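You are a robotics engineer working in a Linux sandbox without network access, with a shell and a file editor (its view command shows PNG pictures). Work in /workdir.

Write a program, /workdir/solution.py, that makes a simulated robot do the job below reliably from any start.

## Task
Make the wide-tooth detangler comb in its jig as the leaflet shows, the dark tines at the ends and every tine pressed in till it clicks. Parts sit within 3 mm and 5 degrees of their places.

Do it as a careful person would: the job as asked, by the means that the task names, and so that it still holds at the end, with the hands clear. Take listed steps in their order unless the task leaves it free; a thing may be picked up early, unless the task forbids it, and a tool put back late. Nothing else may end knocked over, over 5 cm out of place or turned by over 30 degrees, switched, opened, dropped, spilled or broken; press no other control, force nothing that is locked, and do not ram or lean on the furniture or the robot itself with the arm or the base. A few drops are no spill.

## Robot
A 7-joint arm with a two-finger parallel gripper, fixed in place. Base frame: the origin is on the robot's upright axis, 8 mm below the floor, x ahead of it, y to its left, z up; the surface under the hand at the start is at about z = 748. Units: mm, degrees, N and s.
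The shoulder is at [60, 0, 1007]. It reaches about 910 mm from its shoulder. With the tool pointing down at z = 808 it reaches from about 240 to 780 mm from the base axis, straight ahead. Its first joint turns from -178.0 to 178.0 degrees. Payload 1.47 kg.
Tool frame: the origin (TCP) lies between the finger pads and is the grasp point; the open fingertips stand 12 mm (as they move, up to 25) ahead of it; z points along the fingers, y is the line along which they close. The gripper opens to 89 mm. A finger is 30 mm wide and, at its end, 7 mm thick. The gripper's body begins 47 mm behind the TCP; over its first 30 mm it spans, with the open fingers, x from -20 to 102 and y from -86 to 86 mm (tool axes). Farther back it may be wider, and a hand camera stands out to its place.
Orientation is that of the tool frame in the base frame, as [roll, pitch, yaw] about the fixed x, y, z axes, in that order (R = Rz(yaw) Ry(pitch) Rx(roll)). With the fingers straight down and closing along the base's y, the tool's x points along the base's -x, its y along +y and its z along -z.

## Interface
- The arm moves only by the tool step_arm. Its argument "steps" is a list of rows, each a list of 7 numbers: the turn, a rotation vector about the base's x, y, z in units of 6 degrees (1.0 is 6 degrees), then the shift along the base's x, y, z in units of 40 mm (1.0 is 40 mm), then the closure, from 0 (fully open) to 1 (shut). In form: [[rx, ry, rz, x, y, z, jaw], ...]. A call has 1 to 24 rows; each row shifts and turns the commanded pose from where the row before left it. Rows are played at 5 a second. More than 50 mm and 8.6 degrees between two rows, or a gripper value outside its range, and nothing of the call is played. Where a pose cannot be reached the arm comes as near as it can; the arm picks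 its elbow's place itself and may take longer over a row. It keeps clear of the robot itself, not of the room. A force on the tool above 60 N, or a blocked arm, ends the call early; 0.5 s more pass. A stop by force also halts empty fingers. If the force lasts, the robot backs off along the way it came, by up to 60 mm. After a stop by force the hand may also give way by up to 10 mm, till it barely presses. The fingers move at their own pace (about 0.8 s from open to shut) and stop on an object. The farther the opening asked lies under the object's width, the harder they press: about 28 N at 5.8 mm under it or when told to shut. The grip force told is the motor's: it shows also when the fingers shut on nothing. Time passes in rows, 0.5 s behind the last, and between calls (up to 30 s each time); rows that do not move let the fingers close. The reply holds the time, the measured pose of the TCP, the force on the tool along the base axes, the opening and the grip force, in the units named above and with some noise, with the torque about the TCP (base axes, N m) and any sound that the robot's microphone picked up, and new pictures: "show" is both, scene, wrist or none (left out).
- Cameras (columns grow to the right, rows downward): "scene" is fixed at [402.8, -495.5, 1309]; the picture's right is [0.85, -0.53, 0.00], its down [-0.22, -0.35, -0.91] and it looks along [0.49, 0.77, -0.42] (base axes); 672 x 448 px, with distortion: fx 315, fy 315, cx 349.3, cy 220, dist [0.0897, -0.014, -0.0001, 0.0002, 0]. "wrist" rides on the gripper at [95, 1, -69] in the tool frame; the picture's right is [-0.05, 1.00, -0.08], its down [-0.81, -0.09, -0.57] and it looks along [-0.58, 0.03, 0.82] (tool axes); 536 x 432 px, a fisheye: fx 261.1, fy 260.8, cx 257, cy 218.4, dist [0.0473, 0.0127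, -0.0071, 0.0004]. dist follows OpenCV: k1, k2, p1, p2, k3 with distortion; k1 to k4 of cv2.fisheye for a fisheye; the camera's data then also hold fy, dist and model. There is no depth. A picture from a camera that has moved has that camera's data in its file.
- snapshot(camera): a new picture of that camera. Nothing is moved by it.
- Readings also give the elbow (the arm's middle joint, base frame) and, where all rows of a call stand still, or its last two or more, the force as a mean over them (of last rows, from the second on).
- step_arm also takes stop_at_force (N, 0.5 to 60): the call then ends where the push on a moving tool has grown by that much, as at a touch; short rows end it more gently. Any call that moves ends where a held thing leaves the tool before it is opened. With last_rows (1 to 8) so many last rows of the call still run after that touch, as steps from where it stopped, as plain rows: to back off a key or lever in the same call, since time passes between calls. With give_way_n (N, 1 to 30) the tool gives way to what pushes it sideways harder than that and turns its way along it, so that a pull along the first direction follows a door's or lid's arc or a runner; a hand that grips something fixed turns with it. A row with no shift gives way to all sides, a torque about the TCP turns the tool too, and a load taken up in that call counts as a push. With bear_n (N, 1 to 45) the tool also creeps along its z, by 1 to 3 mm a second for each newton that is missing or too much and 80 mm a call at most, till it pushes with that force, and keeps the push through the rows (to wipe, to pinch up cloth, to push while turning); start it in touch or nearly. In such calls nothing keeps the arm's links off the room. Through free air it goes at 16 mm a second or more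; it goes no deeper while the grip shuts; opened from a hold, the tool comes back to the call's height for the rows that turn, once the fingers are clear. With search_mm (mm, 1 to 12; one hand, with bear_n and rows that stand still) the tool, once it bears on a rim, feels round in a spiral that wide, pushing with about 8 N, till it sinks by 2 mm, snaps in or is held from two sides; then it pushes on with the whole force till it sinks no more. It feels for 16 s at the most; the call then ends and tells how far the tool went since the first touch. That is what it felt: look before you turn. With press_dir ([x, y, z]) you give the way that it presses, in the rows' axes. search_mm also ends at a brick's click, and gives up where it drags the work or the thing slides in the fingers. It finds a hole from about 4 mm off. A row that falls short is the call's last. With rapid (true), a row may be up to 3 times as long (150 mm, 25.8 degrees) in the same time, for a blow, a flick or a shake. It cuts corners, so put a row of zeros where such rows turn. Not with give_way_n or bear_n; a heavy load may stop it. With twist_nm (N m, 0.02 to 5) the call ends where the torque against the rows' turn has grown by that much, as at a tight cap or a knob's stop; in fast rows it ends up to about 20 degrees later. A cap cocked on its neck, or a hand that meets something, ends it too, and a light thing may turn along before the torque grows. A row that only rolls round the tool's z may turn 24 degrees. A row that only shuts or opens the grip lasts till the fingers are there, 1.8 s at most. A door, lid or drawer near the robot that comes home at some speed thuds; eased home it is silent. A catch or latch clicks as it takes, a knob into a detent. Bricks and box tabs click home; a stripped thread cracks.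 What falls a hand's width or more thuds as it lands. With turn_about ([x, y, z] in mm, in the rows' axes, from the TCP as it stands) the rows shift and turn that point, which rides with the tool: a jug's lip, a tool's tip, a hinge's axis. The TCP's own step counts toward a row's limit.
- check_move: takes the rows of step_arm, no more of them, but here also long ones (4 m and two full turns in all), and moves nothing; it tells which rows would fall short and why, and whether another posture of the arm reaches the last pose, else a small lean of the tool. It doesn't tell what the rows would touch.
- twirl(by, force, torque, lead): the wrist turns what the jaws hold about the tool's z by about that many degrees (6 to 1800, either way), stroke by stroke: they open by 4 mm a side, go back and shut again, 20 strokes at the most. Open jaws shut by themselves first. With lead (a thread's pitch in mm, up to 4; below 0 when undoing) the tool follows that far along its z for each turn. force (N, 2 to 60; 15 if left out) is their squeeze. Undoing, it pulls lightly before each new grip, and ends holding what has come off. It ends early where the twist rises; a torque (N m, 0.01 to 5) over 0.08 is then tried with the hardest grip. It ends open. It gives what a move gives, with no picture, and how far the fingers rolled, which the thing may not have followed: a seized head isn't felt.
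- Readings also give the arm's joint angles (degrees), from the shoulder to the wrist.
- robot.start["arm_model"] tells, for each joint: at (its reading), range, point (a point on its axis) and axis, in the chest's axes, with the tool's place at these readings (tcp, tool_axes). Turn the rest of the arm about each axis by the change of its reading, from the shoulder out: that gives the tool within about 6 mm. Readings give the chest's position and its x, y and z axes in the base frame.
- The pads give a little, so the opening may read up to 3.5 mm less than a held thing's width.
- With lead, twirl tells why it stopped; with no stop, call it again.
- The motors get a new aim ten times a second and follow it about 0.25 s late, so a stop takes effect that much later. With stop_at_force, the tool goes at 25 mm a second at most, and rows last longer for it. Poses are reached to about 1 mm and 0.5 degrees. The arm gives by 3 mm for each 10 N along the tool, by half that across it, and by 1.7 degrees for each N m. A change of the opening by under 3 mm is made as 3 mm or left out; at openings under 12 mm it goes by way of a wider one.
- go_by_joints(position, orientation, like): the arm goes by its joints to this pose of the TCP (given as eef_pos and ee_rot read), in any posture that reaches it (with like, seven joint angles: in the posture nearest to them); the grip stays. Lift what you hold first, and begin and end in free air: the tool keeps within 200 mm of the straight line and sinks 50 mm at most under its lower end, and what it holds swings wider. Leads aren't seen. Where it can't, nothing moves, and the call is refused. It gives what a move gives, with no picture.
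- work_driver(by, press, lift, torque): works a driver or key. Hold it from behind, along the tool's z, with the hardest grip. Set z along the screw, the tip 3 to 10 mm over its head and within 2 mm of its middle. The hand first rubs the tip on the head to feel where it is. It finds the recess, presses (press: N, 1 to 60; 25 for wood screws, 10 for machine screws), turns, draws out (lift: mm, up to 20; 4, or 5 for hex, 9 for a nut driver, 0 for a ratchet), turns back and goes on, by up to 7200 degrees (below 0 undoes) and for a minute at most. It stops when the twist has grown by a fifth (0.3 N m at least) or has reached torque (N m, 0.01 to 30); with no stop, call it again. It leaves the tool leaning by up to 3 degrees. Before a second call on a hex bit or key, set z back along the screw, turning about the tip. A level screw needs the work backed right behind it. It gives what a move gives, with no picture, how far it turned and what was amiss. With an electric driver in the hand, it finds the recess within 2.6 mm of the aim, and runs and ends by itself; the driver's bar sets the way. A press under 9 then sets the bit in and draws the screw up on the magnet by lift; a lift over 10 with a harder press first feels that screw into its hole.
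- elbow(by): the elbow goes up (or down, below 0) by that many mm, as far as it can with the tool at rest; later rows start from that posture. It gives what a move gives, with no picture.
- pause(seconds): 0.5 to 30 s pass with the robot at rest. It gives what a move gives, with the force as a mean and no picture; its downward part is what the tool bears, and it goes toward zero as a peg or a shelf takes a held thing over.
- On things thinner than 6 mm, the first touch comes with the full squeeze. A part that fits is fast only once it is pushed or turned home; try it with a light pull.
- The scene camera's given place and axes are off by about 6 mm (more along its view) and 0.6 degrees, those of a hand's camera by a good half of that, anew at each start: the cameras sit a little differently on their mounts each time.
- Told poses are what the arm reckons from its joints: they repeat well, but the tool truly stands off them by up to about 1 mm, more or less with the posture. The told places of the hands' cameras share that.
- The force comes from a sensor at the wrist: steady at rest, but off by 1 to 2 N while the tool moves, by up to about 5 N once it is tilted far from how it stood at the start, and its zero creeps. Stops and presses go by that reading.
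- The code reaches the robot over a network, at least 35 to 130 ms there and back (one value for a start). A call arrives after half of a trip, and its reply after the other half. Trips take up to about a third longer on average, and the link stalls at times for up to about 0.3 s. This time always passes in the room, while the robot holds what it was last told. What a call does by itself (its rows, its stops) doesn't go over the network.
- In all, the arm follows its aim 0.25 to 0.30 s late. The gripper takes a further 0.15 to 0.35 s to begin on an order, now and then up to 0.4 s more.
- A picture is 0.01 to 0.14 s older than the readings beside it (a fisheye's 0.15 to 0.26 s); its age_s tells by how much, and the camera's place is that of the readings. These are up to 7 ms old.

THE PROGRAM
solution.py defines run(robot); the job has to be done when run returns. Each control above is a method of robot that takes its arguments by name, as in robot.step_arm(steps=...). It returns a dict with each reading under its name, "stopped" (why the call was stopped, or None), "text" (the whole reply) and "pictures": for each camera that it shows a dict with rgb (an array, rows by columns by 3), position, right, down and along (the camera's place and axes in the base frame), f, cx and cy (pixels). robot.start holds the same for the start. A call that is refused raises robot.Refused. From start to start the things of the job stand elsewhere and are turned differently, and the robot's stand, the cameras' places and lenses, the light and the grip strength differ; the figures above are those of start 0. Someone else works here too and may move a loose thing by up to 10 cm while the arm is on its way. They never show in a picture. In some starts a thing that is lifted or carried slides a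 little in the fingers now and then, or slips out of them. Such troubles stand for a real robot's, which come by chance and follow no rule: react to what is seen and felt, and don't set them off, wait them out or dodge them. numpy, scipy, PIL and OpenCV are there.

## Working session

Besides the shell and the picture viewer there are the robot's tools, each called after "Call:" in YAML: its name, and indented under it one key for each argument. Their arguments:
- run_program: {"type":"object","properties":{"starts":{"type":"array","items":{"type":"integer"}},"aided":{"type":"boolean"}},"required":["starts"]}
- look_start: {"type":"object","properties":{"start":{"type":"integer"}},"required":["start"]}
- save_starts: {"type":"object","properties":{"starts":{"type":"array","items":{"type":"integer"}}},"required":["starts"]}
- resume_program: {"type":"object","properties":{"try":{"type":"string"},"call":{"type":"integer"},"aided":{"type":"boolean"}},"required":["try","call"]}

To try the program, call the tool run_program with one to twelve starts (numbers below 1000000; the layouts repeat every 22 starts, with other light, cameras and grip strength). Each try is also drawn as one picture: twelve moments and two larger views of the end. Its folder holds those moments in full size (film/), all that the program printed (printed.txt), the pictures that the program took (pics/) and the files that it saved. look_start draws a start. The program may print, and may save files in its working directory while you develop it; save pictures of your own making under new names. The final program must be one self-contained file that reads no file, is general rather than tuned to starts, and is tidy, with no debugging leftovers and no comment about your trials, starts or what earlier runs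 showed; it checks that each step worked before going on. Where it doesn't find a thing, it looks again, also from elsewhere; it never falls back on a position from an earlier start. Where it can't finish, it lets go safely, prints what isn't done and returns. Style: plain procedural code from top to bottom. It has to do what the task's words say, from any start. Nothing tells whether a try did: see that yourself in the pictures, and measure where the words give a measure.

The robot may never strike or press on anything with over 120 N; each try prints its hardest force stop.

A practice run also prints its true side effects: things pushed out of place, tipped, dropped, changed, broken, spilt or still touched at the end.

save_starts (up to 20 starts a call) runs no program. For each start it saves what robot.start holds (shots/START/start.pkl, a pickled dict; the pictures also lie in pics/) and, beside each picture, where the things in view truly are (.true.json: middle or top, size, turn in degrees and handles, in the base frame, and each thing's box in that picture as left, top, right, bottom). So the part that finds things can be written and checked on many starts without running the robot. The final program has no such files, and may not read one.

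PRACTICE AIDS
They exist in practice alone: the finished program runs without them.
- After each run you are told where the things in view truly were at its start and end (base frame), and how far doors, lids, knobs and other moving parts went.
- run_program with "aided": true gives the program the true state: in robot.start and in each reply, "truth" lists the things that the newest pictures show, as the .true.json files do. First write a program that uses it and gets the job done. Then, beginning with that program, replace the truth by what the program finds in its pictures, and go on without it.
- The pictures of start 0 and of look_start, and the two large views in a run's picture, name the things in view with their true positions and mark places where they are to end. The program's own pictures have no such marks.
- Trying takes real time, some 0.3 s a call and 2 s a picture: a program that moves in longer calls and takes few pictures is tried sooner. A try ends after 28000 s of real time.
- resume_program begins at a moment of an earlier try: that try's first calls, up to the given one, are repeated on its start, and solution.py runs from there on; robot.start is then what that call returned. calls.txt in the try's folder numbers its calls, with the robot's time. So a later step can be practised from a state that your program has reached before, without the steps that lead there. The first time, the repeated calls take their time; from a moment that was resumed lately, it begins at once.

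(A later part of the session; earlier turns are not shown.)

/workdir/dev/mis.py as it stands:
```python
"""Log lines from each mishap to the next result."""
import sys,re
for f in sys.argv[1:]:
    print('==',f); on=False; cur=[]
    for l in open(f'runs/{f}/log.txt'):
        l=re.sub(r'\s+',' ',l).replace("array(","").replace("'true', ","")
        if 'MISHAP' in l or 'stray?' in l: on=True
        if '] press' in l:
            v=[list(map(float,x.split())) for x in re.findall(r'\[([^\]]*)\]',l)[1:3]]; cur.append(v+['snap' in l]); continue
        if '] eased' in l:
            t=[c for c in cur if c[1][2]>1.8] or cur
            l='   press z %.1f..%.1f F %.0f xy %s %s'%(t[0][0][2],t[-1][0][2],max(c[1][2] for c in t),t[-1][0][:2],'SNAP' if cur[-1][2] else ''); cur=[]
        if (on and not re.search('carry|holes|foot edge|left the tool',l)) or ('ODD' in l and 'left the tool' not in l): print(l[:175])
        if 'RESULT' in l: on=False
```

```bash
cd /workdir && python3 dev/mis.py 033_start42 034_start26 035_start22 | grep -vE "contrast|stray\?|ground|nudge" | cut -c1-130 | head -70
```

```text
== 033_start42
[11] fit tine light [-171.98 24.67 4.97] [71.76 -2.08] level 0.37 ([-0.85, 1.09, -0.1 ]), 90, 65.0) 
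[11] flat ease -16.83 
[11] loose grip 46.07 (104, 29, 68, 0, -1, 3.3, 2.4) 
   press z -0.7..-0.7 F 3 xy [0.12, -0.72] 
[36] gap 56.5 56.05 [0.45 0.03 0.27] 28.2 
[55] fit tine light [-59.87 74.18 4.29] [25.93 0.01] level 0.39 ([-0.61, 1.1 , 0.59]), 90, 19.0) 
[55] flat ease 14.98 
   press z 0.2..0.2 F 3 xy [0.11, 0.06] 
[78] gap 8.5 8.76 [ 0.19 -0.21 0.47] 28.1 
[82] foot [0. 1.25] ([-0.4 , -1.38, -0.49]), 59, 20.0) 58.0 [ 5.93 0. 44.36] 
   press z 0.2..-3.3 F 9 xy [-0.0, 0.13] 
   press z 5.5..-0.1 F 12 xy [-0.32, 0.85] SNAP
[121] RESULT 3 0 [5.1, 34.7, 15.4, 93.3, -11.0, 53.4, 120.6] 
== 034_start26
[11] fit tine light [85.67 30.13 5.55] [ 3.76 -1.66] level 0.39 ([ 1.18, -0.83, -1.96]), 90, 135.0) 
[11] flat ease -8.74 
[11] loose grip 36.5 (90, 29, 69, 0, 1, 6.0, 2.6) 
   press z 0.8..0.8 F 3 xy [-0.1, -0.51] 
[35] gap 57.1 57.09 [ 0.68 0.35 -0.23] 22.8 
[55] fit tine light [58.35 75.54 4.36] [57.75 -0.04] level 0.39 ([ 0.52, -0.32, -0.77]), 90, -170.0) 
[55] flat ease 14.88 
   press z -0.6..-0.6 F 3 xy [0.04, -0.16] 
[79] gap 8.7 8.65 [-0.28 1.85 -0.56] 23.2 
[83] foot [-0.2 0.2] ([ 0.67, 1.1 , -0.78]), 58, 127.0) 58.0 [ 6.25 0. 44.52] 
   press z -0.4..-3.6 F 10 xy [-0.03, 0.22] 
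   press z 4.8..-0.7 F 16 xy [-0.3, 0.51] SNAP
[126] RESULT 2 0 [-27.1, 37.4, 1.5, 84.5, -1.3, 58.0, 112.8] 
== 035_start22
[18] fit tine dark [ 60.57 -129.19 5.63] [ 6.19 -4.27] level 0.32 ([ 1.69, 1.84, -0.13]), 90, -174.0) 
[18] flat ease -67.28 
[18] loose grip 29.14 (263, 31, 73, 5, -0.5, 3.3, 3.6) 
   press z -0.3..-0.3 F 3 xy [0.4, -0.32] 
[43] gap 60.9 60.82 [-0.05 -0.3 -0.11] 27.6 
[46] MISHAP the part slipped out of the fingers [ 61. -72. 62.] 
[59] fit tine dark [ 63.13 -102.85 5.68] [ 9.21 -4.64] level 0.32 ([ 1.21, 1.81, -0.18]), 90, -172.0) 
[59] flat ease -30.33 
[59] loose grip 7.0 (0, 14, 22, 0, 0, 6.0, 4.0) 
   press z -0.2..-0.2 F 2 xy [-0.13, 0.17] 
[84] gap 10.5 10.3 [ 0.05 -0.34 -0.3 ] 28.1 
[103] fit tine dark [62.72 72.75 5.61] [50.79 -2.09] level 0.34 ([ 0.51, 2.94, -0.11]), 90, -130.0) 
[103] flat ease 9.54 
   press z -0.6..-0.6 F 3 xy [0.25, -0.03] 
[127] gap 10.5 10.3 [-1.23 -0.54 -0.44] 28.5 
[131] foot [0.15 2.45] ([-1.73, -0.4 , -1.35]), 58, -171.0) 58.0 [ 7.23 0. 44.41] 
   press z 1.8..-0.9 F 9 xy [0.07, -0.14] 
[173] ODD 581.2 ['stopped in row 1: the force on the tool passed its limit at 60 N (the readings are from after the stop); the com
   press z 5.3..3.0 F 22 xy [-0.16, -0.55] SNAP
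[174] RESULT 0 1 [22.5, 33.8, 7.8, 90.2, -4.7, 54.6, 121.5] 
```

```bash
cd /workdir && sh dev/build.sh && wc -l src/*.py solution.py && cat dev/build.sh dev/chaos.sh
```

```text
    68 src/00_head.py
    19 src/05_dev.py
   127 src/10_camera.py
    41 src/20_find.py
   112 src/22_marks.py
   127 src/24_parts.py
    23 src/26_held.py
   145 src/27_loose.py
   267 src/40_motion.py
   167 src/50_plan.py
    56 src/60_survey.py
   173 src/70_spine.py
    98 src/75_strays.py
   143 src/80_tines.py
    35 src/90_run.py
  1601 solution.py
  3202 total
cd /workdir; cat src/*.py > dev/sol.py
if [ "$1" = final ]; then grep -v '# dev$' dev/sol.py > solution.py; else cp dev/sol.py solution.py; fi
python3 -m py_compile solution.py
# usage: chaos.sh SEED DROPS RATE LO HI
cd /workdir; sh dev/build.sh; (cat dev/sol.py; echo "SEED,DROPS,RATE,LO,HI=$1,$2,$3,$4,$5"; cat dev/x_chaos.py) > solution.py; python3 -m py_compile solution.py
```

```bash
cd /workdir && cat src/00_head.py src/05_dev.py src/10_camera.py src/20_find.py
```

```text
"""Assembles the wide-tooth detangler comb: the spine into its jig, then eight tines from tip to handle."""
from functools import cache
from itertools import chain, product
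from types import SimpleNamespace

import cv2
import numpy as np
from scipy.optimize import least_squares, minimize
from scipy.spatial.transform import Rotation

UP = np.array([0.0, 0.0, 1.0])

# The robot (mm, degrees).
SHOULDER = np.array([60.0, 0.0, 1007.0])
WRIST_BACK, WRIST_SIDE = 247.0, 76.0    # the wrist's centre from the TCP: along the tool, and across it
ARM_SPAN = 638.0                        # shoulder to wrist, a little short of full stretch
FINGERTIP = 24.6                        # ahead of the TCP when the jaws are nearly shut
FULL_GAP = 89.0
CAMERA = np.array([90.0, 0.0, -66.0])   # roughly, in the tool frame
VIEW_RAY = np.array([-0.375, 0.0, 0.927])
VIEW_LIMIT = 56.0
ZOOM = 3                                # outlines are drawn this much finer than pixels
TABLE_GUESS = 742.0
LOOKOUT_HEIGHT = 1090.0                 # over the leaflets and all that stands about

# The fixture and the parts at size 1; the true size is measured. "Along" points from the middle
# of the jig to its TINES end, "front" to the side with the lettering; heights are over the table.
JIG_SCREW = np.array([117.7, 17.27, 6.6])
RACK_ALONG, RACK_SCREW, RACK_SCREW_HEIGHT = 200.0, 82.2, 14.55
SCREW_RADIUS = 3.3
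JIG_FLOOR = 6.7
RACK_TOP = 14.35
RACK_BLOCK = np.array([15, 90, RACK_TOP])
RACK_SLOTS = (-60.0, -20.0, 20.0, 60.0)
HOLES = 88.0 - 14.34 * np.arange(8)     # along the spine from its middle, in the leaflet's order
HOLE_KINDS = ["dark"] + ["light"] * 6 + ["dark"]
HOLE_RADIUS = 3.4
SPINE_LENGTH, SPINE_WIDTH, SPINE_HEIGHT = 201.0, 15.2, 20.1
TINE_LENGTH = {"light": 57.4, "dark": 61.3}
TINE_WIDTH = {"light": 8.7, "dark": 10.3}
PEG_LENGTH, PEG_RADIUS = 8.6, 2.3
LEAFLET_WIDTH, LEAFLET_LEAN = 410.0, 28.0

# Blocks on the jig's middle line: middle along it, half length, half width, top.
JIG_BLOCKS = np.array([[0, 124, 24, JIG_FLOOR], [41.5, 55.5, 15, 11.2], [-72, 21, 13, 11.2],
                       [106.5, 4.5, 13, 15.2], [-106.5, 4.5, 13, 15.2]])
SPINE_BLOCKS = np.array([[38, 62.5, 7.6, 26.8], [-62, 38.5, 5, 28.5]])
POST_RADIUS = 5.0
FALLEN_SPINE = (((-24, 100), (-10, 10), (-7.5, 7.5)), ((-100, -24), (-9, 9), (-4, 4)))   # its block and its handle

# A tine is held near the fingers' far edge, so that they pass the tine before it.
TINE_GRIP = np.array([-8.5, 0.0, FINGERTIP])
TINE_FREE = 18.0                        # how much of it stands out below the fingertips
FLAT_TILT = -52.0                       # as flat as the hand can lie over the table
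TOUCH = 1.8                             # N
PROBES = ((0, 0), (-2.5, 0), (1.3, 2.2), (1.3, -2.2), (-1.8, -2.6), (-1.8, 2.6), (3.2, 0), (-5, 0))
SPINE_GRIP = 8.0                        # along the spine from its middle, near its centre of mass
SEAT_LEEWAY = (2.4, 1.6, 3.2)           # how far off its place a seated spine may seem: along, across, in height


class Trouble(Exception):
    """The job can't go on."""


class Mishap(Exception):
    """A step didn't work, say a part slipped out or wasn't there; it takes a new look and another go."""


import pickle  # dev
np.set_printoptions(precision=2, suppress=True, linewidth=220, legacy="1.25")  # dev
DEV = SimpleNamespace(log=None, pics=0, calls=-1)  # dev
def note(*a):  # dev
    DEV.log = DEV.log or open("log.txt", "w")  # dev
    print("[%d]" % DEV.calls, *[round(float(x), 2) if isinstance(x, (float, np.floating)) else x for x in a], file=DEV.log, flush=True)  # dev
def dev_reply(job, r):  # dev
    DEV.calls += 1  # dev
    DEV.jl = getattr(DEV, "jl", None) or open("joints.txt", "w")  # dev
    print(DEV.calls, r["time"], r["joint angles"], job.tcp, round(heading_of(job.tool)), round(np.degrees(np.arccos(min(1, -job.tool[2, 2])))), r["finger_gap"], job.force, file=DEV.jl, flush=True)  # dev
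    odd = [l for l in r["text"].split("\n") if not l.startswith(("time", "eef_pos", "ee_rot", "force", "torque", "finger_", "joint", "elbow", "chest", "mean force", "heard: snap", "stops so far")) and "as much as was asked" not in l and not l.endswith("arm can: row 1")]  # dev
    if odd: note("ODD", r["time"], odd, r["joint angles"], r["finger_gap"])  # dev
def dev_pic(job):  # dev
    p = picture_of(job.reply, "wrist", job.mount); p["truth"] = job.reply.get("truth")  # dev
    pickle.dump((p, {k: v for k, v in vars(job).items() if k not in ("robot", "reply")}), open("p%03d.pkl" % DEV.calls, "wb"))  # dev
def dev_true(job, point, name="tine"):  # dev
    T = [t for t in job.reply.get("truth") or [] if name in t["name"]]  # dev
    t = min(T, key=lambda t: np.linalg.norm(t["centre"] - point), default=None)  # dev
    return t and ("true", (t["centre"] - point) @ turn(UP * heading_of(job.tool)), t["tilt"], t["yaw"])  # dev
# ---------------------------------------------------------------- geometry and cameras

def unit(angle):
    """Level unit vector at an angle in degrees."""
    return np.array([np.cos(np.radians(angle)), np.sin(np.radians(angle)), 0.0])


def angle_of(vector):
    return np.degrees(np.arctan2(vector[1], vector[0]))


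def axis_of(pose):
    """Unit vector along a part given as (x, y, z, angle, slope)."""
    return unit(pose[3]) * np.cos(np.radians(pose[4])) + UP * np.sin(np.radians(pose[4]))


def frame_of(pose):
    return turn(UP * pose[3]) @ turn([0, -pose[4], 0])


def end_for_end(pose):
    return pose * [1, 1, 1, 1, -1] + [0, 0, 0, 180, 0]


def wrap(angle):
    return (angle + 180.0) % 360.0 - 180.0


def turn(rotvec):
    return Rotation.from_rotvec(rotvec, degrees=True).as_matrix()


def rotvec_of(matrix):
    return Rotation.from_matrix(matrix).as_rotvec(degrees=True)


def camera_pose(pic, mount):
    """Place and axes of a picture's camera; mount is the hand camera's mounting error."""
    axes = np.array([pic["right"], pic["down"], pic["along"]]).T
    if not pic["on_hand"]:
        return np.array(pic["position"]), axes
    return pic["position"] + axes @ mount[:3], axes @ turn(mount[3:])


def to_pixels(pic, local):
    """Pixels of points given in the camera's axes, and their angles off its axis."""
    k = pic["dist"]
    across = np.hypot(local[..., 0], local[..., 1]) + 1e-9
    angle = np.arctan2(across, local[..., 2])
    if pic["model"] == "fisheye":
        t = np.minimum(angle, 1.6)
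        radius = t * (1 + k[0] * t**2 + k[1] * t**4 + k[2] * t**6 + k[3] * t**8)
    else:
        t = np.tan(np.minimum(angle, 1.1))
        radius = t * (1 + k[0] * t**2 + k[1] * t**4 + k[4] * t**6)
    column = pic["cx"] + pic["f"] * radius * local[..., 0] / across
    row = pic["cy"] + pic["fy"] * radius * local[..., 1] / across
    return np.stack([column, row], -1), np.degrees(angle)


def project(pic, mount, points):
    origin, axes = camera_pose(pic, mount)
    return to_pixels(pic, (points - origin) @ axes)[0]


def box_points(x_range, y_range, z_range, spacing=6.0):
    ticks = [np.linspace(a, b, int(abs(b - a) / spacing) + 2) for a, b in (x_range, y_range, z_range)]
    return np.stack(np.meshgrid(*ticks), -1).reshape(-1, 3)


def fingertip(gap):
    """How far ahead of the TCP the fingers end; they swing on an arc as they open."""
    return FINGERTIP - 56.6 + np.sqrt(57**2 - (max(gap, 30) / 2 - 8.5)**2)


def clear_pixels(pic, mount):
    """Mask of the pixels that show the room rather than the gripper or the lens's rim."""
    mask = np.ones(pic["rgb"].shape[:2], np.uint8)
    if pic["on_hand"]:
        half, tip = pic["gap"] / 2, fingertip(pic["gap"])
        parts = [box_points((-30, 38), (-54, 54), (-80, -53))]
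        for side in (-1, 1):
            pad = box_points((-15, 15), (half, half + 8), (tip - 36, tip))
            knuckle = box_points((-17, 17), (half + 1, half + 19), (tip - 52, tip - 28))
            link = box_points((-17, 17), (14, half + 44), (-70, tip - 66))
            parts += [part * [1, side, 1] for part in (np.vstack([pad, knuckle]), np.vstack([knuckle, link]))]
        for part in parts:
            outline = project(pic, mount, pic["tcp"] + part @ pic["tool"].T)
            cv2.fillConvexPoly(mask, cv2.convexHull(outline.round().astype(np.int32)), 0)
    return mask


def sample(pic, mount, points):
    """Colours at a 2-D array of points, and which of those points the picture shows."""
    origin, axes = camera_pose(pic, mount)
    pixels, angle = to_pixels(pic, (points - origin) @ axes)
    pixels = pixels.astype(np.float32)
    colours = cv2.remap(pic["rgb"].astype(np.float32), pixels, None, cv2.INTER_CUBIC)
    shown = cv2.remap(pic["clear"], pixels, None, cv2.INTER_NEAREST) > 0
    return np.clip(colours, 0, 255), shown & (angle < VIEW_LIMIT)


def tints(pic, mount, points):
    """Like sample, but as logarithms of the colours' ratios to that of the table."""
    colours, shown = sample(pic, mount, points)
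    return np.log((colours / pic["ground"] + 0.04) / 1.04), shown


def level_grid(centre, half, step, angle=0.0):
    """Square grid of points on a level plane; its columns run along the angle."""
    ticks = np.arange(-round(half / step), round(half / step) + 1) * step
    return centre + ticks[None, :, None] * unit(angle) + ticks[:, None, None] * unit(angle + 90)


def picture_of(reply, camera, mount):
    pic = dict(reply["pictures"][camera], on_hand=camera == "wrist", gap=reply["finger_gap"])
    pic["tcp"], pic["tool"] = pose_of(reply)
    pic["clear"] = clear_pixels(pic, mount)
    rows, columns = pic["clear"].shape
    pic["ground"] = np.median(pic["rgb"][rows // 10:rows // 2, columns // 5:-columns // 5], axis=(0, 1))
    return pic


def pose_of(reply):
    return np.array(reply["eef_pos"], float), Rotation.from_euler("xyz", reply["ee_rot"], degrees=True).as_matrix()


# ---------------------------------------------------------------- finding things in pictures

def bar_kernel(length, width, margin, angle, step, offset=0.0):
    """Weights that compare a bar with its border; offset shifts the bar across its length."""
    grid = level_grid(np.zeros(3), np.hypot(length / 2 + margin, abs(offset) + width / 2 + margin), step)
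    outside = np.maximum(abs(grid @ unit(angle)) - length / 2, abs(grid @ unit(angle + 90) - offset) - width / 2)
    inner, border = outside <= 0, (outside > margin / 3) & (outside <= margin)
    return (inner / inner.sum() - border / border.sum()).astype(np.float32)


def best_places(scores, grid, angles, count, apart):
    """The best few (score, point, angle) of one score map per angle, some way apart."""
    best, which = np.max(scores, 0), np.argmax(scores, 0)
    places = []
    for _ in range(count):
        cell = np.unravel_index(best.argmax(), best.shape)
        places.append((best[cell], grid[cell], angles[which[cell]]))
        best[np.linalg.norm(grid - grid[cell], axis=-1) < apart] = -1
    return places


def guess_fixture(pic, mount):
    """Likely places (middle, angle) of the dark jig with a rack across each end."""
    step = 5.0
    grid = level_grid(np.array([SHOULDER[0], 0.0, TABLE_GUESS + 8]), 1000, step)
    colours, shown = sample(pic, mount, grid)
    light = np.log(colours.max(-1) * shown + 8)
    around = cv2.morphologyEx(light, cv2.MORPH_CLOSE, cv2.getStructuringElement(cv2.MORPH_ELLIPSE, (19, 19)))
    dark = cv2.GaussianBlur(np.clip((around - light - 0.15) / 0.35, 0, 1) * shown, (0, 0), 1.0)
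    angles = np.arange(0.0, 180.0, 3.0)
    scores = []
    for angle in angles:
        jig = cv2.filter2D(dark, -1, bar_kernel(250, 45, 30, angle, step))
        rack = cv2.dilate(cv2.filter2D(dark, -1, bar_kernel(180, 30, 30, angle + 90, step)), np.ones((5, 5)))
        shift = np.round(unit(angle)[1::-1] * RACK_ALONG / step).astype(int)
        parts = np.clip([jig, np.roll(rack, shift, (0, 1)), np.roll(rack, -shift, (0, 1))], 0.02, 1)
        scores.append(np.cbrt(parts.prod(0)))
    places = best_places(scores, grid - 8 * UP, angles, 2, 100)
    return [(middle, angle) for score, middle, angle in places if score > 0.5]
```

```bash
cd /workdir && cat src/22_marks.py src/24_parts.py src/26_held.py src/27_loose.py
```

```text
def disc_scores(pic, mount, grid, radius, bright):
    """How well a bright disc (a screw) or a dark one (a hole) fits at each point of a level grid."""
    step = np.linalg.norm(grid[0, 1] - grid[0, 0])
    colours, shown = sample(pic, mount, grid)
    if bright:
        slot = cv2.getStructuringElement(cv2.MORPH_ELLIPSE, (2 * round(1 / step) + 1,) * 2)
        image = cv2.morphologyEx(100 * np.log(colours.mean(-1) + 15), cv2.MORPH_CLOSE, slot)
    else:
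        image = -colours[..., 0]
    image = image.astype(float)
    distance = np.linalg.norm(level_grid(np.zeros(3), radius + 2, step), axis=-1)
    window = (distance <= radius + 2) / np.sum(distance <= radius + 2)
    shape = np.clip(radius - distance, -0.6, 0.6)
    shape -= np.sum(shape * window)
    shape /= np.sqrt(np.sum(shape**2 * window))
    spread = cv2.filter2D(image**2, -1, window) - cv2.filter2D(image, -1, window)**2
    scores = cv2.filter2D(image, -1, shape * window) / np.sqrt(np.maximum(spread, 0) + 40)
    return scores * (cv2.filter2D(shown.astype(float), -1, window) > 0.99)


def measure_disc(pic, mount, point, radius, bright, within):
    """Middle of the disc that lies within so many mm of the point, on its level; None if there is none."""
    ray = point - pic["position"]
    if -ray[2] < 0.5 * np.linalg.norm(ray):
        return None
    grid = level_grid(point, within + radius + 2.5, 0.25)
    scores = disc_scores(pic, mount, grid, radius, bright)
    distance = np.linalg.norm(grid - point, axis=-1)
    scores[distance > within + 0.5] = 0
    cell = np.unravel_index(scores.argmax(), scores.shape)
    if scores[cell] < 0.62 or distance[cell] > within:
        return None
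    weights = np.maximum(scores - scores[cell] + 0.08, 0) * (np.linalg.norm(grid - grid[cell], axis=-1) < 2)
    return np.tensordot(weights, grid) / weights.sum()


def all_discs(pic, mount, centre, half, radius, bright):
    """Middles of everything like such a disc on the level of the centre."""
    grid = level_grid(centre, half, 0.8)
    scores = disc_scores(pic, mount, grid, radius, bright)
    return grid[(scores > 0.5) & (scores == cv2.dilate(scores, np.ones((7, 7))))]


def on_level(pic, mount, points, height):
    """The points moved along their lines of sight to another height."""
    origin = camera_pose(pic, mount)[0]
    return origin + (points - origin) * ((height - origin[2]) / (points[..., 2] - origin[2]))[..., None]


def at(fixture, along, front, height):
    """A point given along the jig, toward its front and over the table."""
    x, y, table, angle, _ = fixture
    return np.array([x, y, table + height]) + along * unit(angle) + front * unit(angle + 90)


def screw_places(fixture):
    size = fixture[4]
    signs = [(a, b) for a in (-1, 1) for b in (-1, 1)]
    jig = [at(fixture, *(JIG_SCREW * [a, b, 1] * size)) for a, b in signs]
    racks = [at(fixture, a * RACK_ALONG, b * RACK_SCREW * size, RACK_SCREW_HEIGHT * size) for a, b in signs]
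    return np.array(jig + racks)


def match_screws(pic, mount, middle, angle):
    """The fixture (x, y, table, angle, size) whose screws the picture shows near a guess; None if none."""
    spots = all_discs(pic, mount, middle + 10 * UP, 280, SCREW_RADIUS, True)
    expected = screw_places([*middle, angle, 1.04])
    best, best_score = None, 4.3
    for table in np.arange(-36, 37, 3.0) + middle[2]:
        low, high = (on_level(pic, mount, spots, table + 1.04 * h) for h in (JIG_SCREW[2], RACK_SCREW_HEIGHT))
        near = [low[np.linalg.norm((low - screw)[:, :2], axis=1) < 55] for screw in expected[:4]]
        for side, starts, ends in ((-1, near[0], near[2]), (1, near[1], near[3])):
            for start, end in ((a, b) for a in starts for b in ends):
                size, direction = np.linalg.norm(end - start) / (2 * JIG_SCREW[0]), angle_of(end - start)
                if not 0.88 < size < 1.22 or abs(wrap(direction - angle)) > 7:
                    continue
                centre = (start + end) / 2 - side * JIG_SCREW[1] * size * unit(direction + 90)
                fixture = np.array([centre[0], centre[1], table, direction, size])
                gaps = [np.linalg.norm(((low if k < 4 else high) - screw)[:, :2], axis=1).min()
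                        for k, screw in enumerate(screw_places(fixture))]
                score = np.exp(-np.square(gaps) / 18).sum()
                if score > best_score:
                    best, best_score = fixture, score
    return best


def fit_fixture(pics, mount, fixture):
    """Refines the fixture and the camera's mounting error together from the screws in all pictures.

    Also returns how far, in pixels, each screw seen lies from the result.
    """
    first = np.concatenate([np.zeros(6), fixture])
    leeway = np.array([3, 3, 3, 0.5, 0.5, 0.5, 30, 30, 10, 10, 0.2])
    values = np.concatenate([mount, fixture])
    for within in (5.0, 2.0):
        sights = []
        for pic in pics:
            for k, screw in enumerate(screw_places(values[6:])):
                spot = measure_disc(pic, values[:6], screw, SCREW_RADIUS * values[10], True, within)
                if spot is not None:
                    sights.append((pic, k, project(pic, values[:6], spot)))

        def misfit(trial):
            screws = screw_places(trial[6:])
            errors = [project(pic, trial[:6], screws[k]) - pixel for pic, k, pixel in sights]
            return np.concatenate([0.3 * (trial - first) / leeway, *errors])

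        result = least_squares(misfit, values, loss="soft_l1", f_scale=0.5, x_scale=leeway)
        values = result.x
    return values[:6], values[6:], np.linalg.norm(result.fun[11:].reshape(-1, 2), axis=1)


def facing_lettering(pics, mount, fixture):
    """The fixture, turned if need be so that HANDLE and TINES lie on its front side."""
    lettering = [(along, front) for along in (*range(-85, -48, 3), *range(28, 53, 3)) for front in (18.5, 20, 21.5)]
    brightness = []
    for sign in (1, -1):
        points = np.array([[at(fixture, *np.array([sign * a, sign * b, JIG_FLOOR]) * fixture[4]) for a, b in lettering]])
        views = [tints(pic, mount, points) for pic in pics]
        brightness.append(np.concatenate([tint[shown] for tint, shown in views]).mean())
    return fixture + [0, 0, 0, 0 if brightness[0] > brightness[1] else 180, 0]


def tine_kind(pics, mount, size, foot, axis=UP):
    """Which tine has its foot at this point: "light", "dark" or None."""
    points = (foot + axis * size * np.arange(18.0, 48.0, 3.0)[:, None])[None]
    views = [tints(pic, mount, points) for pic in pics]
    seen = np.concatenate([tint[shown] for tint, shown in views])
    red, green, blue = seen.T
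    if len(seen) < 5 or np.median(red - blue) < 0.1:
        return None
    return "light" if np.median(red - green) < 0.53 * np.median(red - blue) else "dark"


def standing_things(pics, mount, fixture):
    """Top points of whatever coloured stands about on the table, such as the bottles."""
    grid = level_grid(at(fixture, 0, 60, 38), 480, 5.0)
    coloured, seen = 0, 0
    for pic in pics:
        tint, shown = tints(pic, mount, grid)
        coloured = coloured + (shown & (np.ptp(tint, axis=-1) > 0.3))
        seen = seen + shown
    return grid[(seen >= 2) & (coloured > 0.8 * seen)] + 25 * UP


def leaflet_edge(pics, mount, fixture):
    """Middle and angle of the edge on which the cream-coloured leaflet stands behind the jig."""
    step = 2.0
    grid = level_grid(at(fixture, 0, -130, 0), 460, step, fixture[3])
    views = [tints(pic, mount, grid) for pic in pics]
    seen = sum(shown.astype(float) for _, shown in views)
    cream = sum(np.interp(tint[..., 0] - tint[..., 2], [-0.03, 0.1, 0.16, 0.24], [-0.03, 0.1, 0.1, -0.05]) * shown
                for tint, shown in views) / (seen + 0.5)
    plausible = (abs((grid - fixture[:3]) @ unit(fixture[3] + 90) + 145) < 60) & (seen > 0)
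    near = level_grid(np.zeros(3), LEAFLET_WIDTH / 2, step)
    angles, scores = np.arange(-20.0, 20.1, 0.5), []
    for angle in angles:
        front = near @ unit(angle + 90)
        kernel = -front * np.exp(-front**2 / 32) * (abs(near @ unit(angle)) < LEAFLET_WIDTH / 2)
        scores.append(cv2.filter2D(cream, -1, kernel / abs(kernel).sum()) * plausible)
    note("leaflet score", np.max(scores) * 100)  # dev
    return best_places(scores, grid, angles + fixture[3], 1, 0)[0][1:]


def wood_map(pic, mount, points):
    tint, shown = tints(pic, mount, points)
    return (np.clip((tint[..., 0] - tint[..., 1] - 0.1) / 0.1, 0, 1) * shown).astype(np.float32)


def guess_spines(pic, mount, fixture):
    """Places (middle, angle) of wooden bars as long as the spine."""
    step, size = 3.0, fixture[4]
    grid = level_grid(at(fixture, 0, 80, 14 * size), 570, step)
    wood = cv2.GaussianBlur(wood_map(pic, mount, grid), (0, 0), 0.7)
    angles = np.arange(0.0, 180.0, 4.0)
    scores = [cv2.filter2D(wood, -1, bar_kernel(SPINE_LENGTH * size, 16, 27, angle, step)) for angle in angles]
    return [(middle, angle) for score, middle, angle in best_places(scores, grid, angles, 2, 120) if score > 0.35]


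def hole_places(spine, size):
    """The holes of a spine, given as x, y, z of the middle of its top and the angle and slope toward its tip."""
    return spine[:3] + HOLES[:, None] * size * axis_of(spine)


def spine_points(spine, size):
    return spine[:3] + box_points((-SPINE_LENGTH / 2, SPINE_LENGTH / 2), (-9, 9), (-SPINE_HEIGHT, 0), 9) * size @ frame_of(spine).T


def match_holes(pic, mount, size, middle, angle):
    """The spine whose eight holes the picture shows near a guess of its top; None if they don't all show."""
    spots = all_discs(pic, mount, middle, 150, HOLE_RADIUS * size, False)
    spots = spots[abs((spots - middle) @ unit(angle + 90)) < 25]
    best, best_error = None, 1.6
    for first in spots:
        for last in spots:
            ratio = np.linalg.norm(first - last) / ((HOLES[0] - HOLES[-1]) * size)
            if not 0.88 < ratio < 1.3:
                continue
            error = np.linalg.norm(np.linspace(first, last, 8)[:, None] - spots, axis=-1).min(1).max()
            handle = last + (last - first) * np.linspace(0.25, 0.6, 10)[None, :, None]
            if error < best_error and wood_map(pic, mount, handle).mean() > 0.6:
                origin = camera_pose(pic, mount)[0]
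                direction = angle_of(first - last)
                centre = origin + (first - origin) / ratio - HOLES[0] * size * unit(direction)
                best, best_error = np.array([*centre, direction, 0.0]), error
    return best


def fit_spine(pics, mount, size, spine, leeway, holes=range(8), within=2.5):
    """Refines a spine from its open holes, each value within about its leeway; also how many holes were seen."""
    sights = []
    for pic in pics:
        for k in holes:
            spot = measure_disc(pic, mount, hole_places(spine, size)[k], HOLE_RADIUS * size, False, within)
            if spot is not None:
                sights.append((pic, k, project(pic, mount, spot)))

    def misfit(change):
        places = hole_places(spine + change * leeway, size)
        return np.concatenate([0.2 * change, *[project(pic, mount, places[k]) - pixel for pic, k, pixel in sights]])

    return spine + least_squares(misfit, np.zeros(5), loss="soft_l1", f_scale=0.5).x * leeway, len(sights)


def follow_spine(pic, mount, size, spine, leeway):
    """Like fit_spine, for a spine that may also have shifted along its length; None if its holes don't show."""
    shifts, pitch = np.arange(-90.0, 91.0), (HOLES[0] - HOLES[1]) * size
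    for within in (6.0, 4.0, 2.5):
        axis = axis_of(spine)
        holes = hole_places(spine, size) + shifts[:, None, None] * axis
        red = [tints(pic, mount, holes + way * axis)[0][..., 0] for way in (-pitch / 2, -1.3, 1.3, pitch / 2)]
        counts = np.clip((np.minimum(red[0], red[3]) - np.maximum(red[1], red[2])) / 0.45, 0, 1).sum(1)
        tip, beyond = (wood_map(pic, mount, holes + way * pitch * axis)[:, 0] for way in (0.4, 1.4))
        best = np.argmax(counts + 0.8 * (tip - beyond) - abs(shifts) / 40)
        spine, seen = fit_spine([pic], mount, size, spine + [*(shifts[best] * axis), 0, 0], leeway, within=within)
    note("follow", counts[best], seen, np.sort((counts + 0.8 * (tip - beyond))[abs(shifts - shifts[best]) > 8])[-1] - 0.8 * (tip - beyond)[best])  # dev
    return spine if counts[best] > 4.5 and seen >= 2 else None


def measure_foot(pic, mount, size, held):
    """Where the held tine's foot shows against the table: mm beside and below the expected place, or None."""
    step, side = 0.15, np.array([0.0, 1.0, 0.0])
    below, beside = np.arange(-22, 22, step), np.arange(-33, 34) * step
    points = held.foot - below[:, None, None] * held.axis + beside[None, :, None] * side
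    tint, _ = tints(pic, mount, pic["tcp"] + points @ pic["tool"].T)
    table_like = np.exp(tint[..., 2] - tint[..., 0] if held.kind == "light" else tint[..., 2])
    reach = round(1.5 / step)
    edge = np.r_[np.ones(reach), 0, -np.ones(reach)] / reach
    rise_at = np.convolve(table_like[:, abs(beside) < 1.3].mean(1), edge, "same")
    rise_at[:4 * reach] = rise_at[-2 * reach:] = 0
    end = rise_at.argmax()
    note("foot edge", rise_at[end])  # dev
    if rise_at[end] < 0.06:
        return None
    across = table_like[end - 3 * reach:end - reach].mean(0)
    centres = np.arange(-1.5, 1.5, 0.05)
    rim = np.linspace(0.1, 1.1, 6)
    contrast = sum(np.interp(centres[:, None] + sign * (PEG_RADIUS * size + rim), beside, across)
                   - np.interp(centres[:, None] + sign * (PEG_RADIUS * size - rim), beside, across) for sign in (-1, 1))
    return centres[contrast.sum(1).argmax()], below[end]


def tine_points(tine, size, stations=None):
    """Rings of points round a tine: at the ends of its peg, its shaft and its taper, or at so many even stations."""
    length, radius = TINE_LENGTH[tine.kind], TINE_WIDTH[tine.kind] / 2
    heights = np.array([0, PEG_LENGTH, PEG_LENGTH, 0.6 * length, length - 1.5, length]) * size
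    radii = np.array([PEG_RADIUS, PEG_RADIUS, radius, radius, 2.1, 0.8]) * size
    if stations:
        even = np.linspace(0, heights[-1], stations)
        heights, radii = even, np.interp(even, heights, radii)
    first = np.cross(tine.axis, [0.6, 0.1, -0.8])
    first /= np.linalg.norm(first)
    angles = np.linspace(0, 2 * np.pi, 16, endpoint=False)[:, None]
    ring = np.cos(angles) * first + np.sin(angles) * np.cross(tine.axis, first)
    return (tine.foot + heights[:, None, None] * tine.axis + radii[:, None, None] * ring).reshape(-1, 3)


def tine_solids(tine, size):
    """The points that span a tine's peg, and those that span its body."""
    return np.split(tine_points(tine, size), [32])


def tine_at(pose, size, kind):
    """The tine with its middle at pose[:3] and the angle and slope of its axis in pose[3:]."""
    axis = axis_of(pose)
    return SimpleNamespace(foot=pose[:3] - axis * TINE_LENGTH[kind] * size / 2, axis=axis, kind=kind)


def stray_warmth(job, pic):
    """A picture of how wood-coloured each pixel is, in which the known parts of the comb are masked."""
    tint = np.log(cv2.GaussianBlur(pic["rgb"].astype(np.float32), (0, 0), 0.6) / pic["ground"] + 0.04)
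    solids = [solid for tine in job.racked + job.fitted for solid in tine_solids(tine, job.size)]
    for along, half_along, half_front, top in [] if job.spine is None else SPINE_BLOCKS * job.size:
        corners = box_points((along - half_along, along + half_along), (-half_front, half_front), (JIG_FLOOR + 4, top))
        solids.append(job.fixture[:3] + corners @ turn(-UP * job.fixture[3]))
    free = pic["clear"].copy()
    for solid in solids:
        cv2.fillConvexPoly(free, cv2.convexHull(project(pic, job.mount, solid).round().astype(np.int32)), 0)
    return dict(pic, rgb=(tint[..., 0] - tint[..., 2]).astype(np.float32), clear=cv2.erode(free, np.ones((5, 5))))


def warm_patches(job, warmth):
    """Tine-sized patches of wood colour on the table, short of the leaflet: (point, warmth) of each."""
    step = 1.5
    grid = level_grid(at(job.fixture, 0, 0, 5), 400, step, job.fixture[3])
    edge, angle = job.leaflet
    level, shown = sample(warmth, job.mount, grid)
    shown &= ((grid - edge) @ unit(angle + 90) > -12) | (abs((grid - edge) @ unit(angle)) > 0.55 * LEAFLET_WIDTH)
    shown &= abs((grid - job.fixture[:3]) @ unit(job.fixture[3] + 90) - 50) < 250
    warm = cv2.GaussianBlur(level * shown, (0, 0), 1.0) > 0.15
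    count, labels, stats, _ = cv2.connectedComponentsWithStats(warm.astype(np.uint8))
    patches = [labels == k for k in range(1, count) if 50 < stats[k, cv2.CC_STAT_AREA] * step**2 < 2500]
    return [(grid[patch].mean(0), np.percentile(level[patch], 70)) for patch in patches]


def weighted_views(maps, level):
    """For each warmth picture, weights that count wood of this warmth for a part and all else against it."""
    weights = [np.dstack([np.clip(2 * pic["rgb"] / level - 1, -1, 1) * pic["clear"], pic["clear"]]) for pic in maps]
    return [(pic, cv2.resize(weight, None, fx=ZOOM, fy=ZOOM)) for pic, weight in zip(maps, weights)]


def overlap(views, mount, solids, grown=0):
    """Sum of the pictures' weights within the outline of convex solids, and the unmasked area there, in square mm."""
    total = np.zeros(2)
    for pic, weights in views:
        parts = [((project(pic, mount, solid) + 0.5) * ZOOM - 0.5).round().astype(np.int32) for solid in solids]
        corner = np.maximum(np.vstack(parts).min(0) - grown, 0)
        right, bottom = np.maximum(np.vstack(parts).max(0) + grown + 1, 0)
        window = weights[corner[1]:bottom, corner[0]:right]
        if window.size:
            inside = np.zeros(window.shape[:2], np.uint8)
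            for part in parts:
                cv2.fillConvexPoly(inside, cv2.convexHull(part - corner), 1)
            inside = cv2.dilate(inside, np.ones((2 * grown + 1,) * 2))
            cell = (np.linalg.norm(solids[-1].mean(0) - pic["position"]) / pic["f"] / ZOOM)**2
            total += np.array(cv2.mean(window, inside)[:2]) * cv2.countNonZero(inside) * cell
    return total


def outline_misfit(job, views, solids, weight):
    """How badly a part fits the pictures; its weight favours low places, as far down as the table."""
    heights = np.vstack(solids)[:, 2] - job.fixture[2]
    middle, sunk = (heights.min() + heights.max()) / 2, max(0.0, -heights.min())
    return weight * (middle + 15 * sunk) - overlap(views, job.mount, solids)[0]


def stands_out(views, mount, solids):
    """Whether the pictures show wood within the solids' outline and none round it."""
    inner, outer = (overlap(views, mount, solids, grown) for grown in (0, 4 * ZOOM))
    contrast = inner[0] / (inner[1] + 40) - (outer[0] - inner[0]) / (outer[1] - inner[1] + 40)
    note("contrast", contrast, inner.round())  # dev
    return contrast > 1.0 and inner[0] > 0.3 * inner[1] + 40


def refined(misfit, pose, *scales):
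    """The pose near a guess with the least misfit, searched at each of these scales in turn."""
    for scale in scales:
        simplex = pose + scale * np.vstack([np.zeros(5), np.diag([1, 1, 1, 2, 3])])
        pose = minimize(misfit, pose, method="Nelder-Mead",
                        options=dict(initial_simplex=simplex, xatol=0.15, fatol=1, maxfev=250)).x
    return pose


def fit_tine(job, maps, point, level, kind, sockets):
    """The lying, leaning or standing tine that a patch in the first of the warmth pictures is; None if it isn't one.

    Sockets are the places of a tine's foot in the empty holes where it may stand.
    """
    views = weighted_views(maps, level)

    def misfit(pose):
        return outline_misfit(job, views, tine_solids(tine_at(pose, job.size, kind), job.size), 2.0)

    slopes = ((0, 5), (0, 12), (0, 19), (0, 32), (-25, 15), (25, 15), (-55, 25), (60, 27), (85, 30))
    guesses = [min((np.array([*on_level(maps[0], job.mount, point, job.fixture[2] + height), angle, slope])
                    for angle in range(0, 360, 12)), key=misfit) for slope, height in slopes]
    guesses += [np.array([*(foot + UP * TINE_LENGTH[kind] * job.size / 2), 0, 90])
                for foot in sockets if np.linalg.norm((foot - point)[:2]) < 50]
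    pose = min((refined(misfit, guess, 4) for guess in guesses), key=misfit)
    pose = min((refined(misfit, way, 2, 0.7) for way in (pose, end_for_end(pose))), key=misfit)
    on_its_tip = axis_of(pose)[2] < -0.97
    tine = tine_at(end_for_end(pose) if on_its_tip else pose, job.size, kind)
    note("fit tine", kind, jig_coordinates(job, pose[:3]), pose[3:] - [job.fixture[3], 0], "level", level, dev_true(job, pose[:3]))  # dev
    return tine if stands_out(views, job.mount, tine_solids(tine, job.size)) else None


def fit_fallen_spine(job, maps, middle, angle):
    """A spine on its side or back near a guess, given like an upright one in its place; None if it isn't there."""
    line = middle + unit(angle) * np.arange(-80.0, 80.0, 4.0)[None, :, None]
    views = weighted_views(maps, max(0.2, np.percentile([sample(pic, job.mount, line)[0] for pic in maps], 70)))
    boxes = [box_points(*ranges, SPINE_LENGTH) * job.size for ranges in FALLEN_SPINE]

    def solids(pose):
        return [pose[:3] + box @ frame_of(pose).T for box in boxes]

    def misfit(pose):
        return outline_misfit(job, views, solids(pose), 40.0)

    spine = refined(misfit, np.array([*middle, angle, 0.0]), 6, 3)
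    spine = min((refined(misfit, way, 2, 0.7) for way in (spine, end_for_end(spine))), key=misfit)
    note("fallen", jig_coordinates(job, spine[:3]), spine[3:], dev_true(job, spine[:3], "spine"))  # dev
    if not stands_out(views, job.mount, solids(spine)):
        return None
    spine[2] = max(spine[2] - SPINE_WIDTH * job.size / 2, job.fixture[2]) + SPINE_HEIGHT * job.size
    return spine
```

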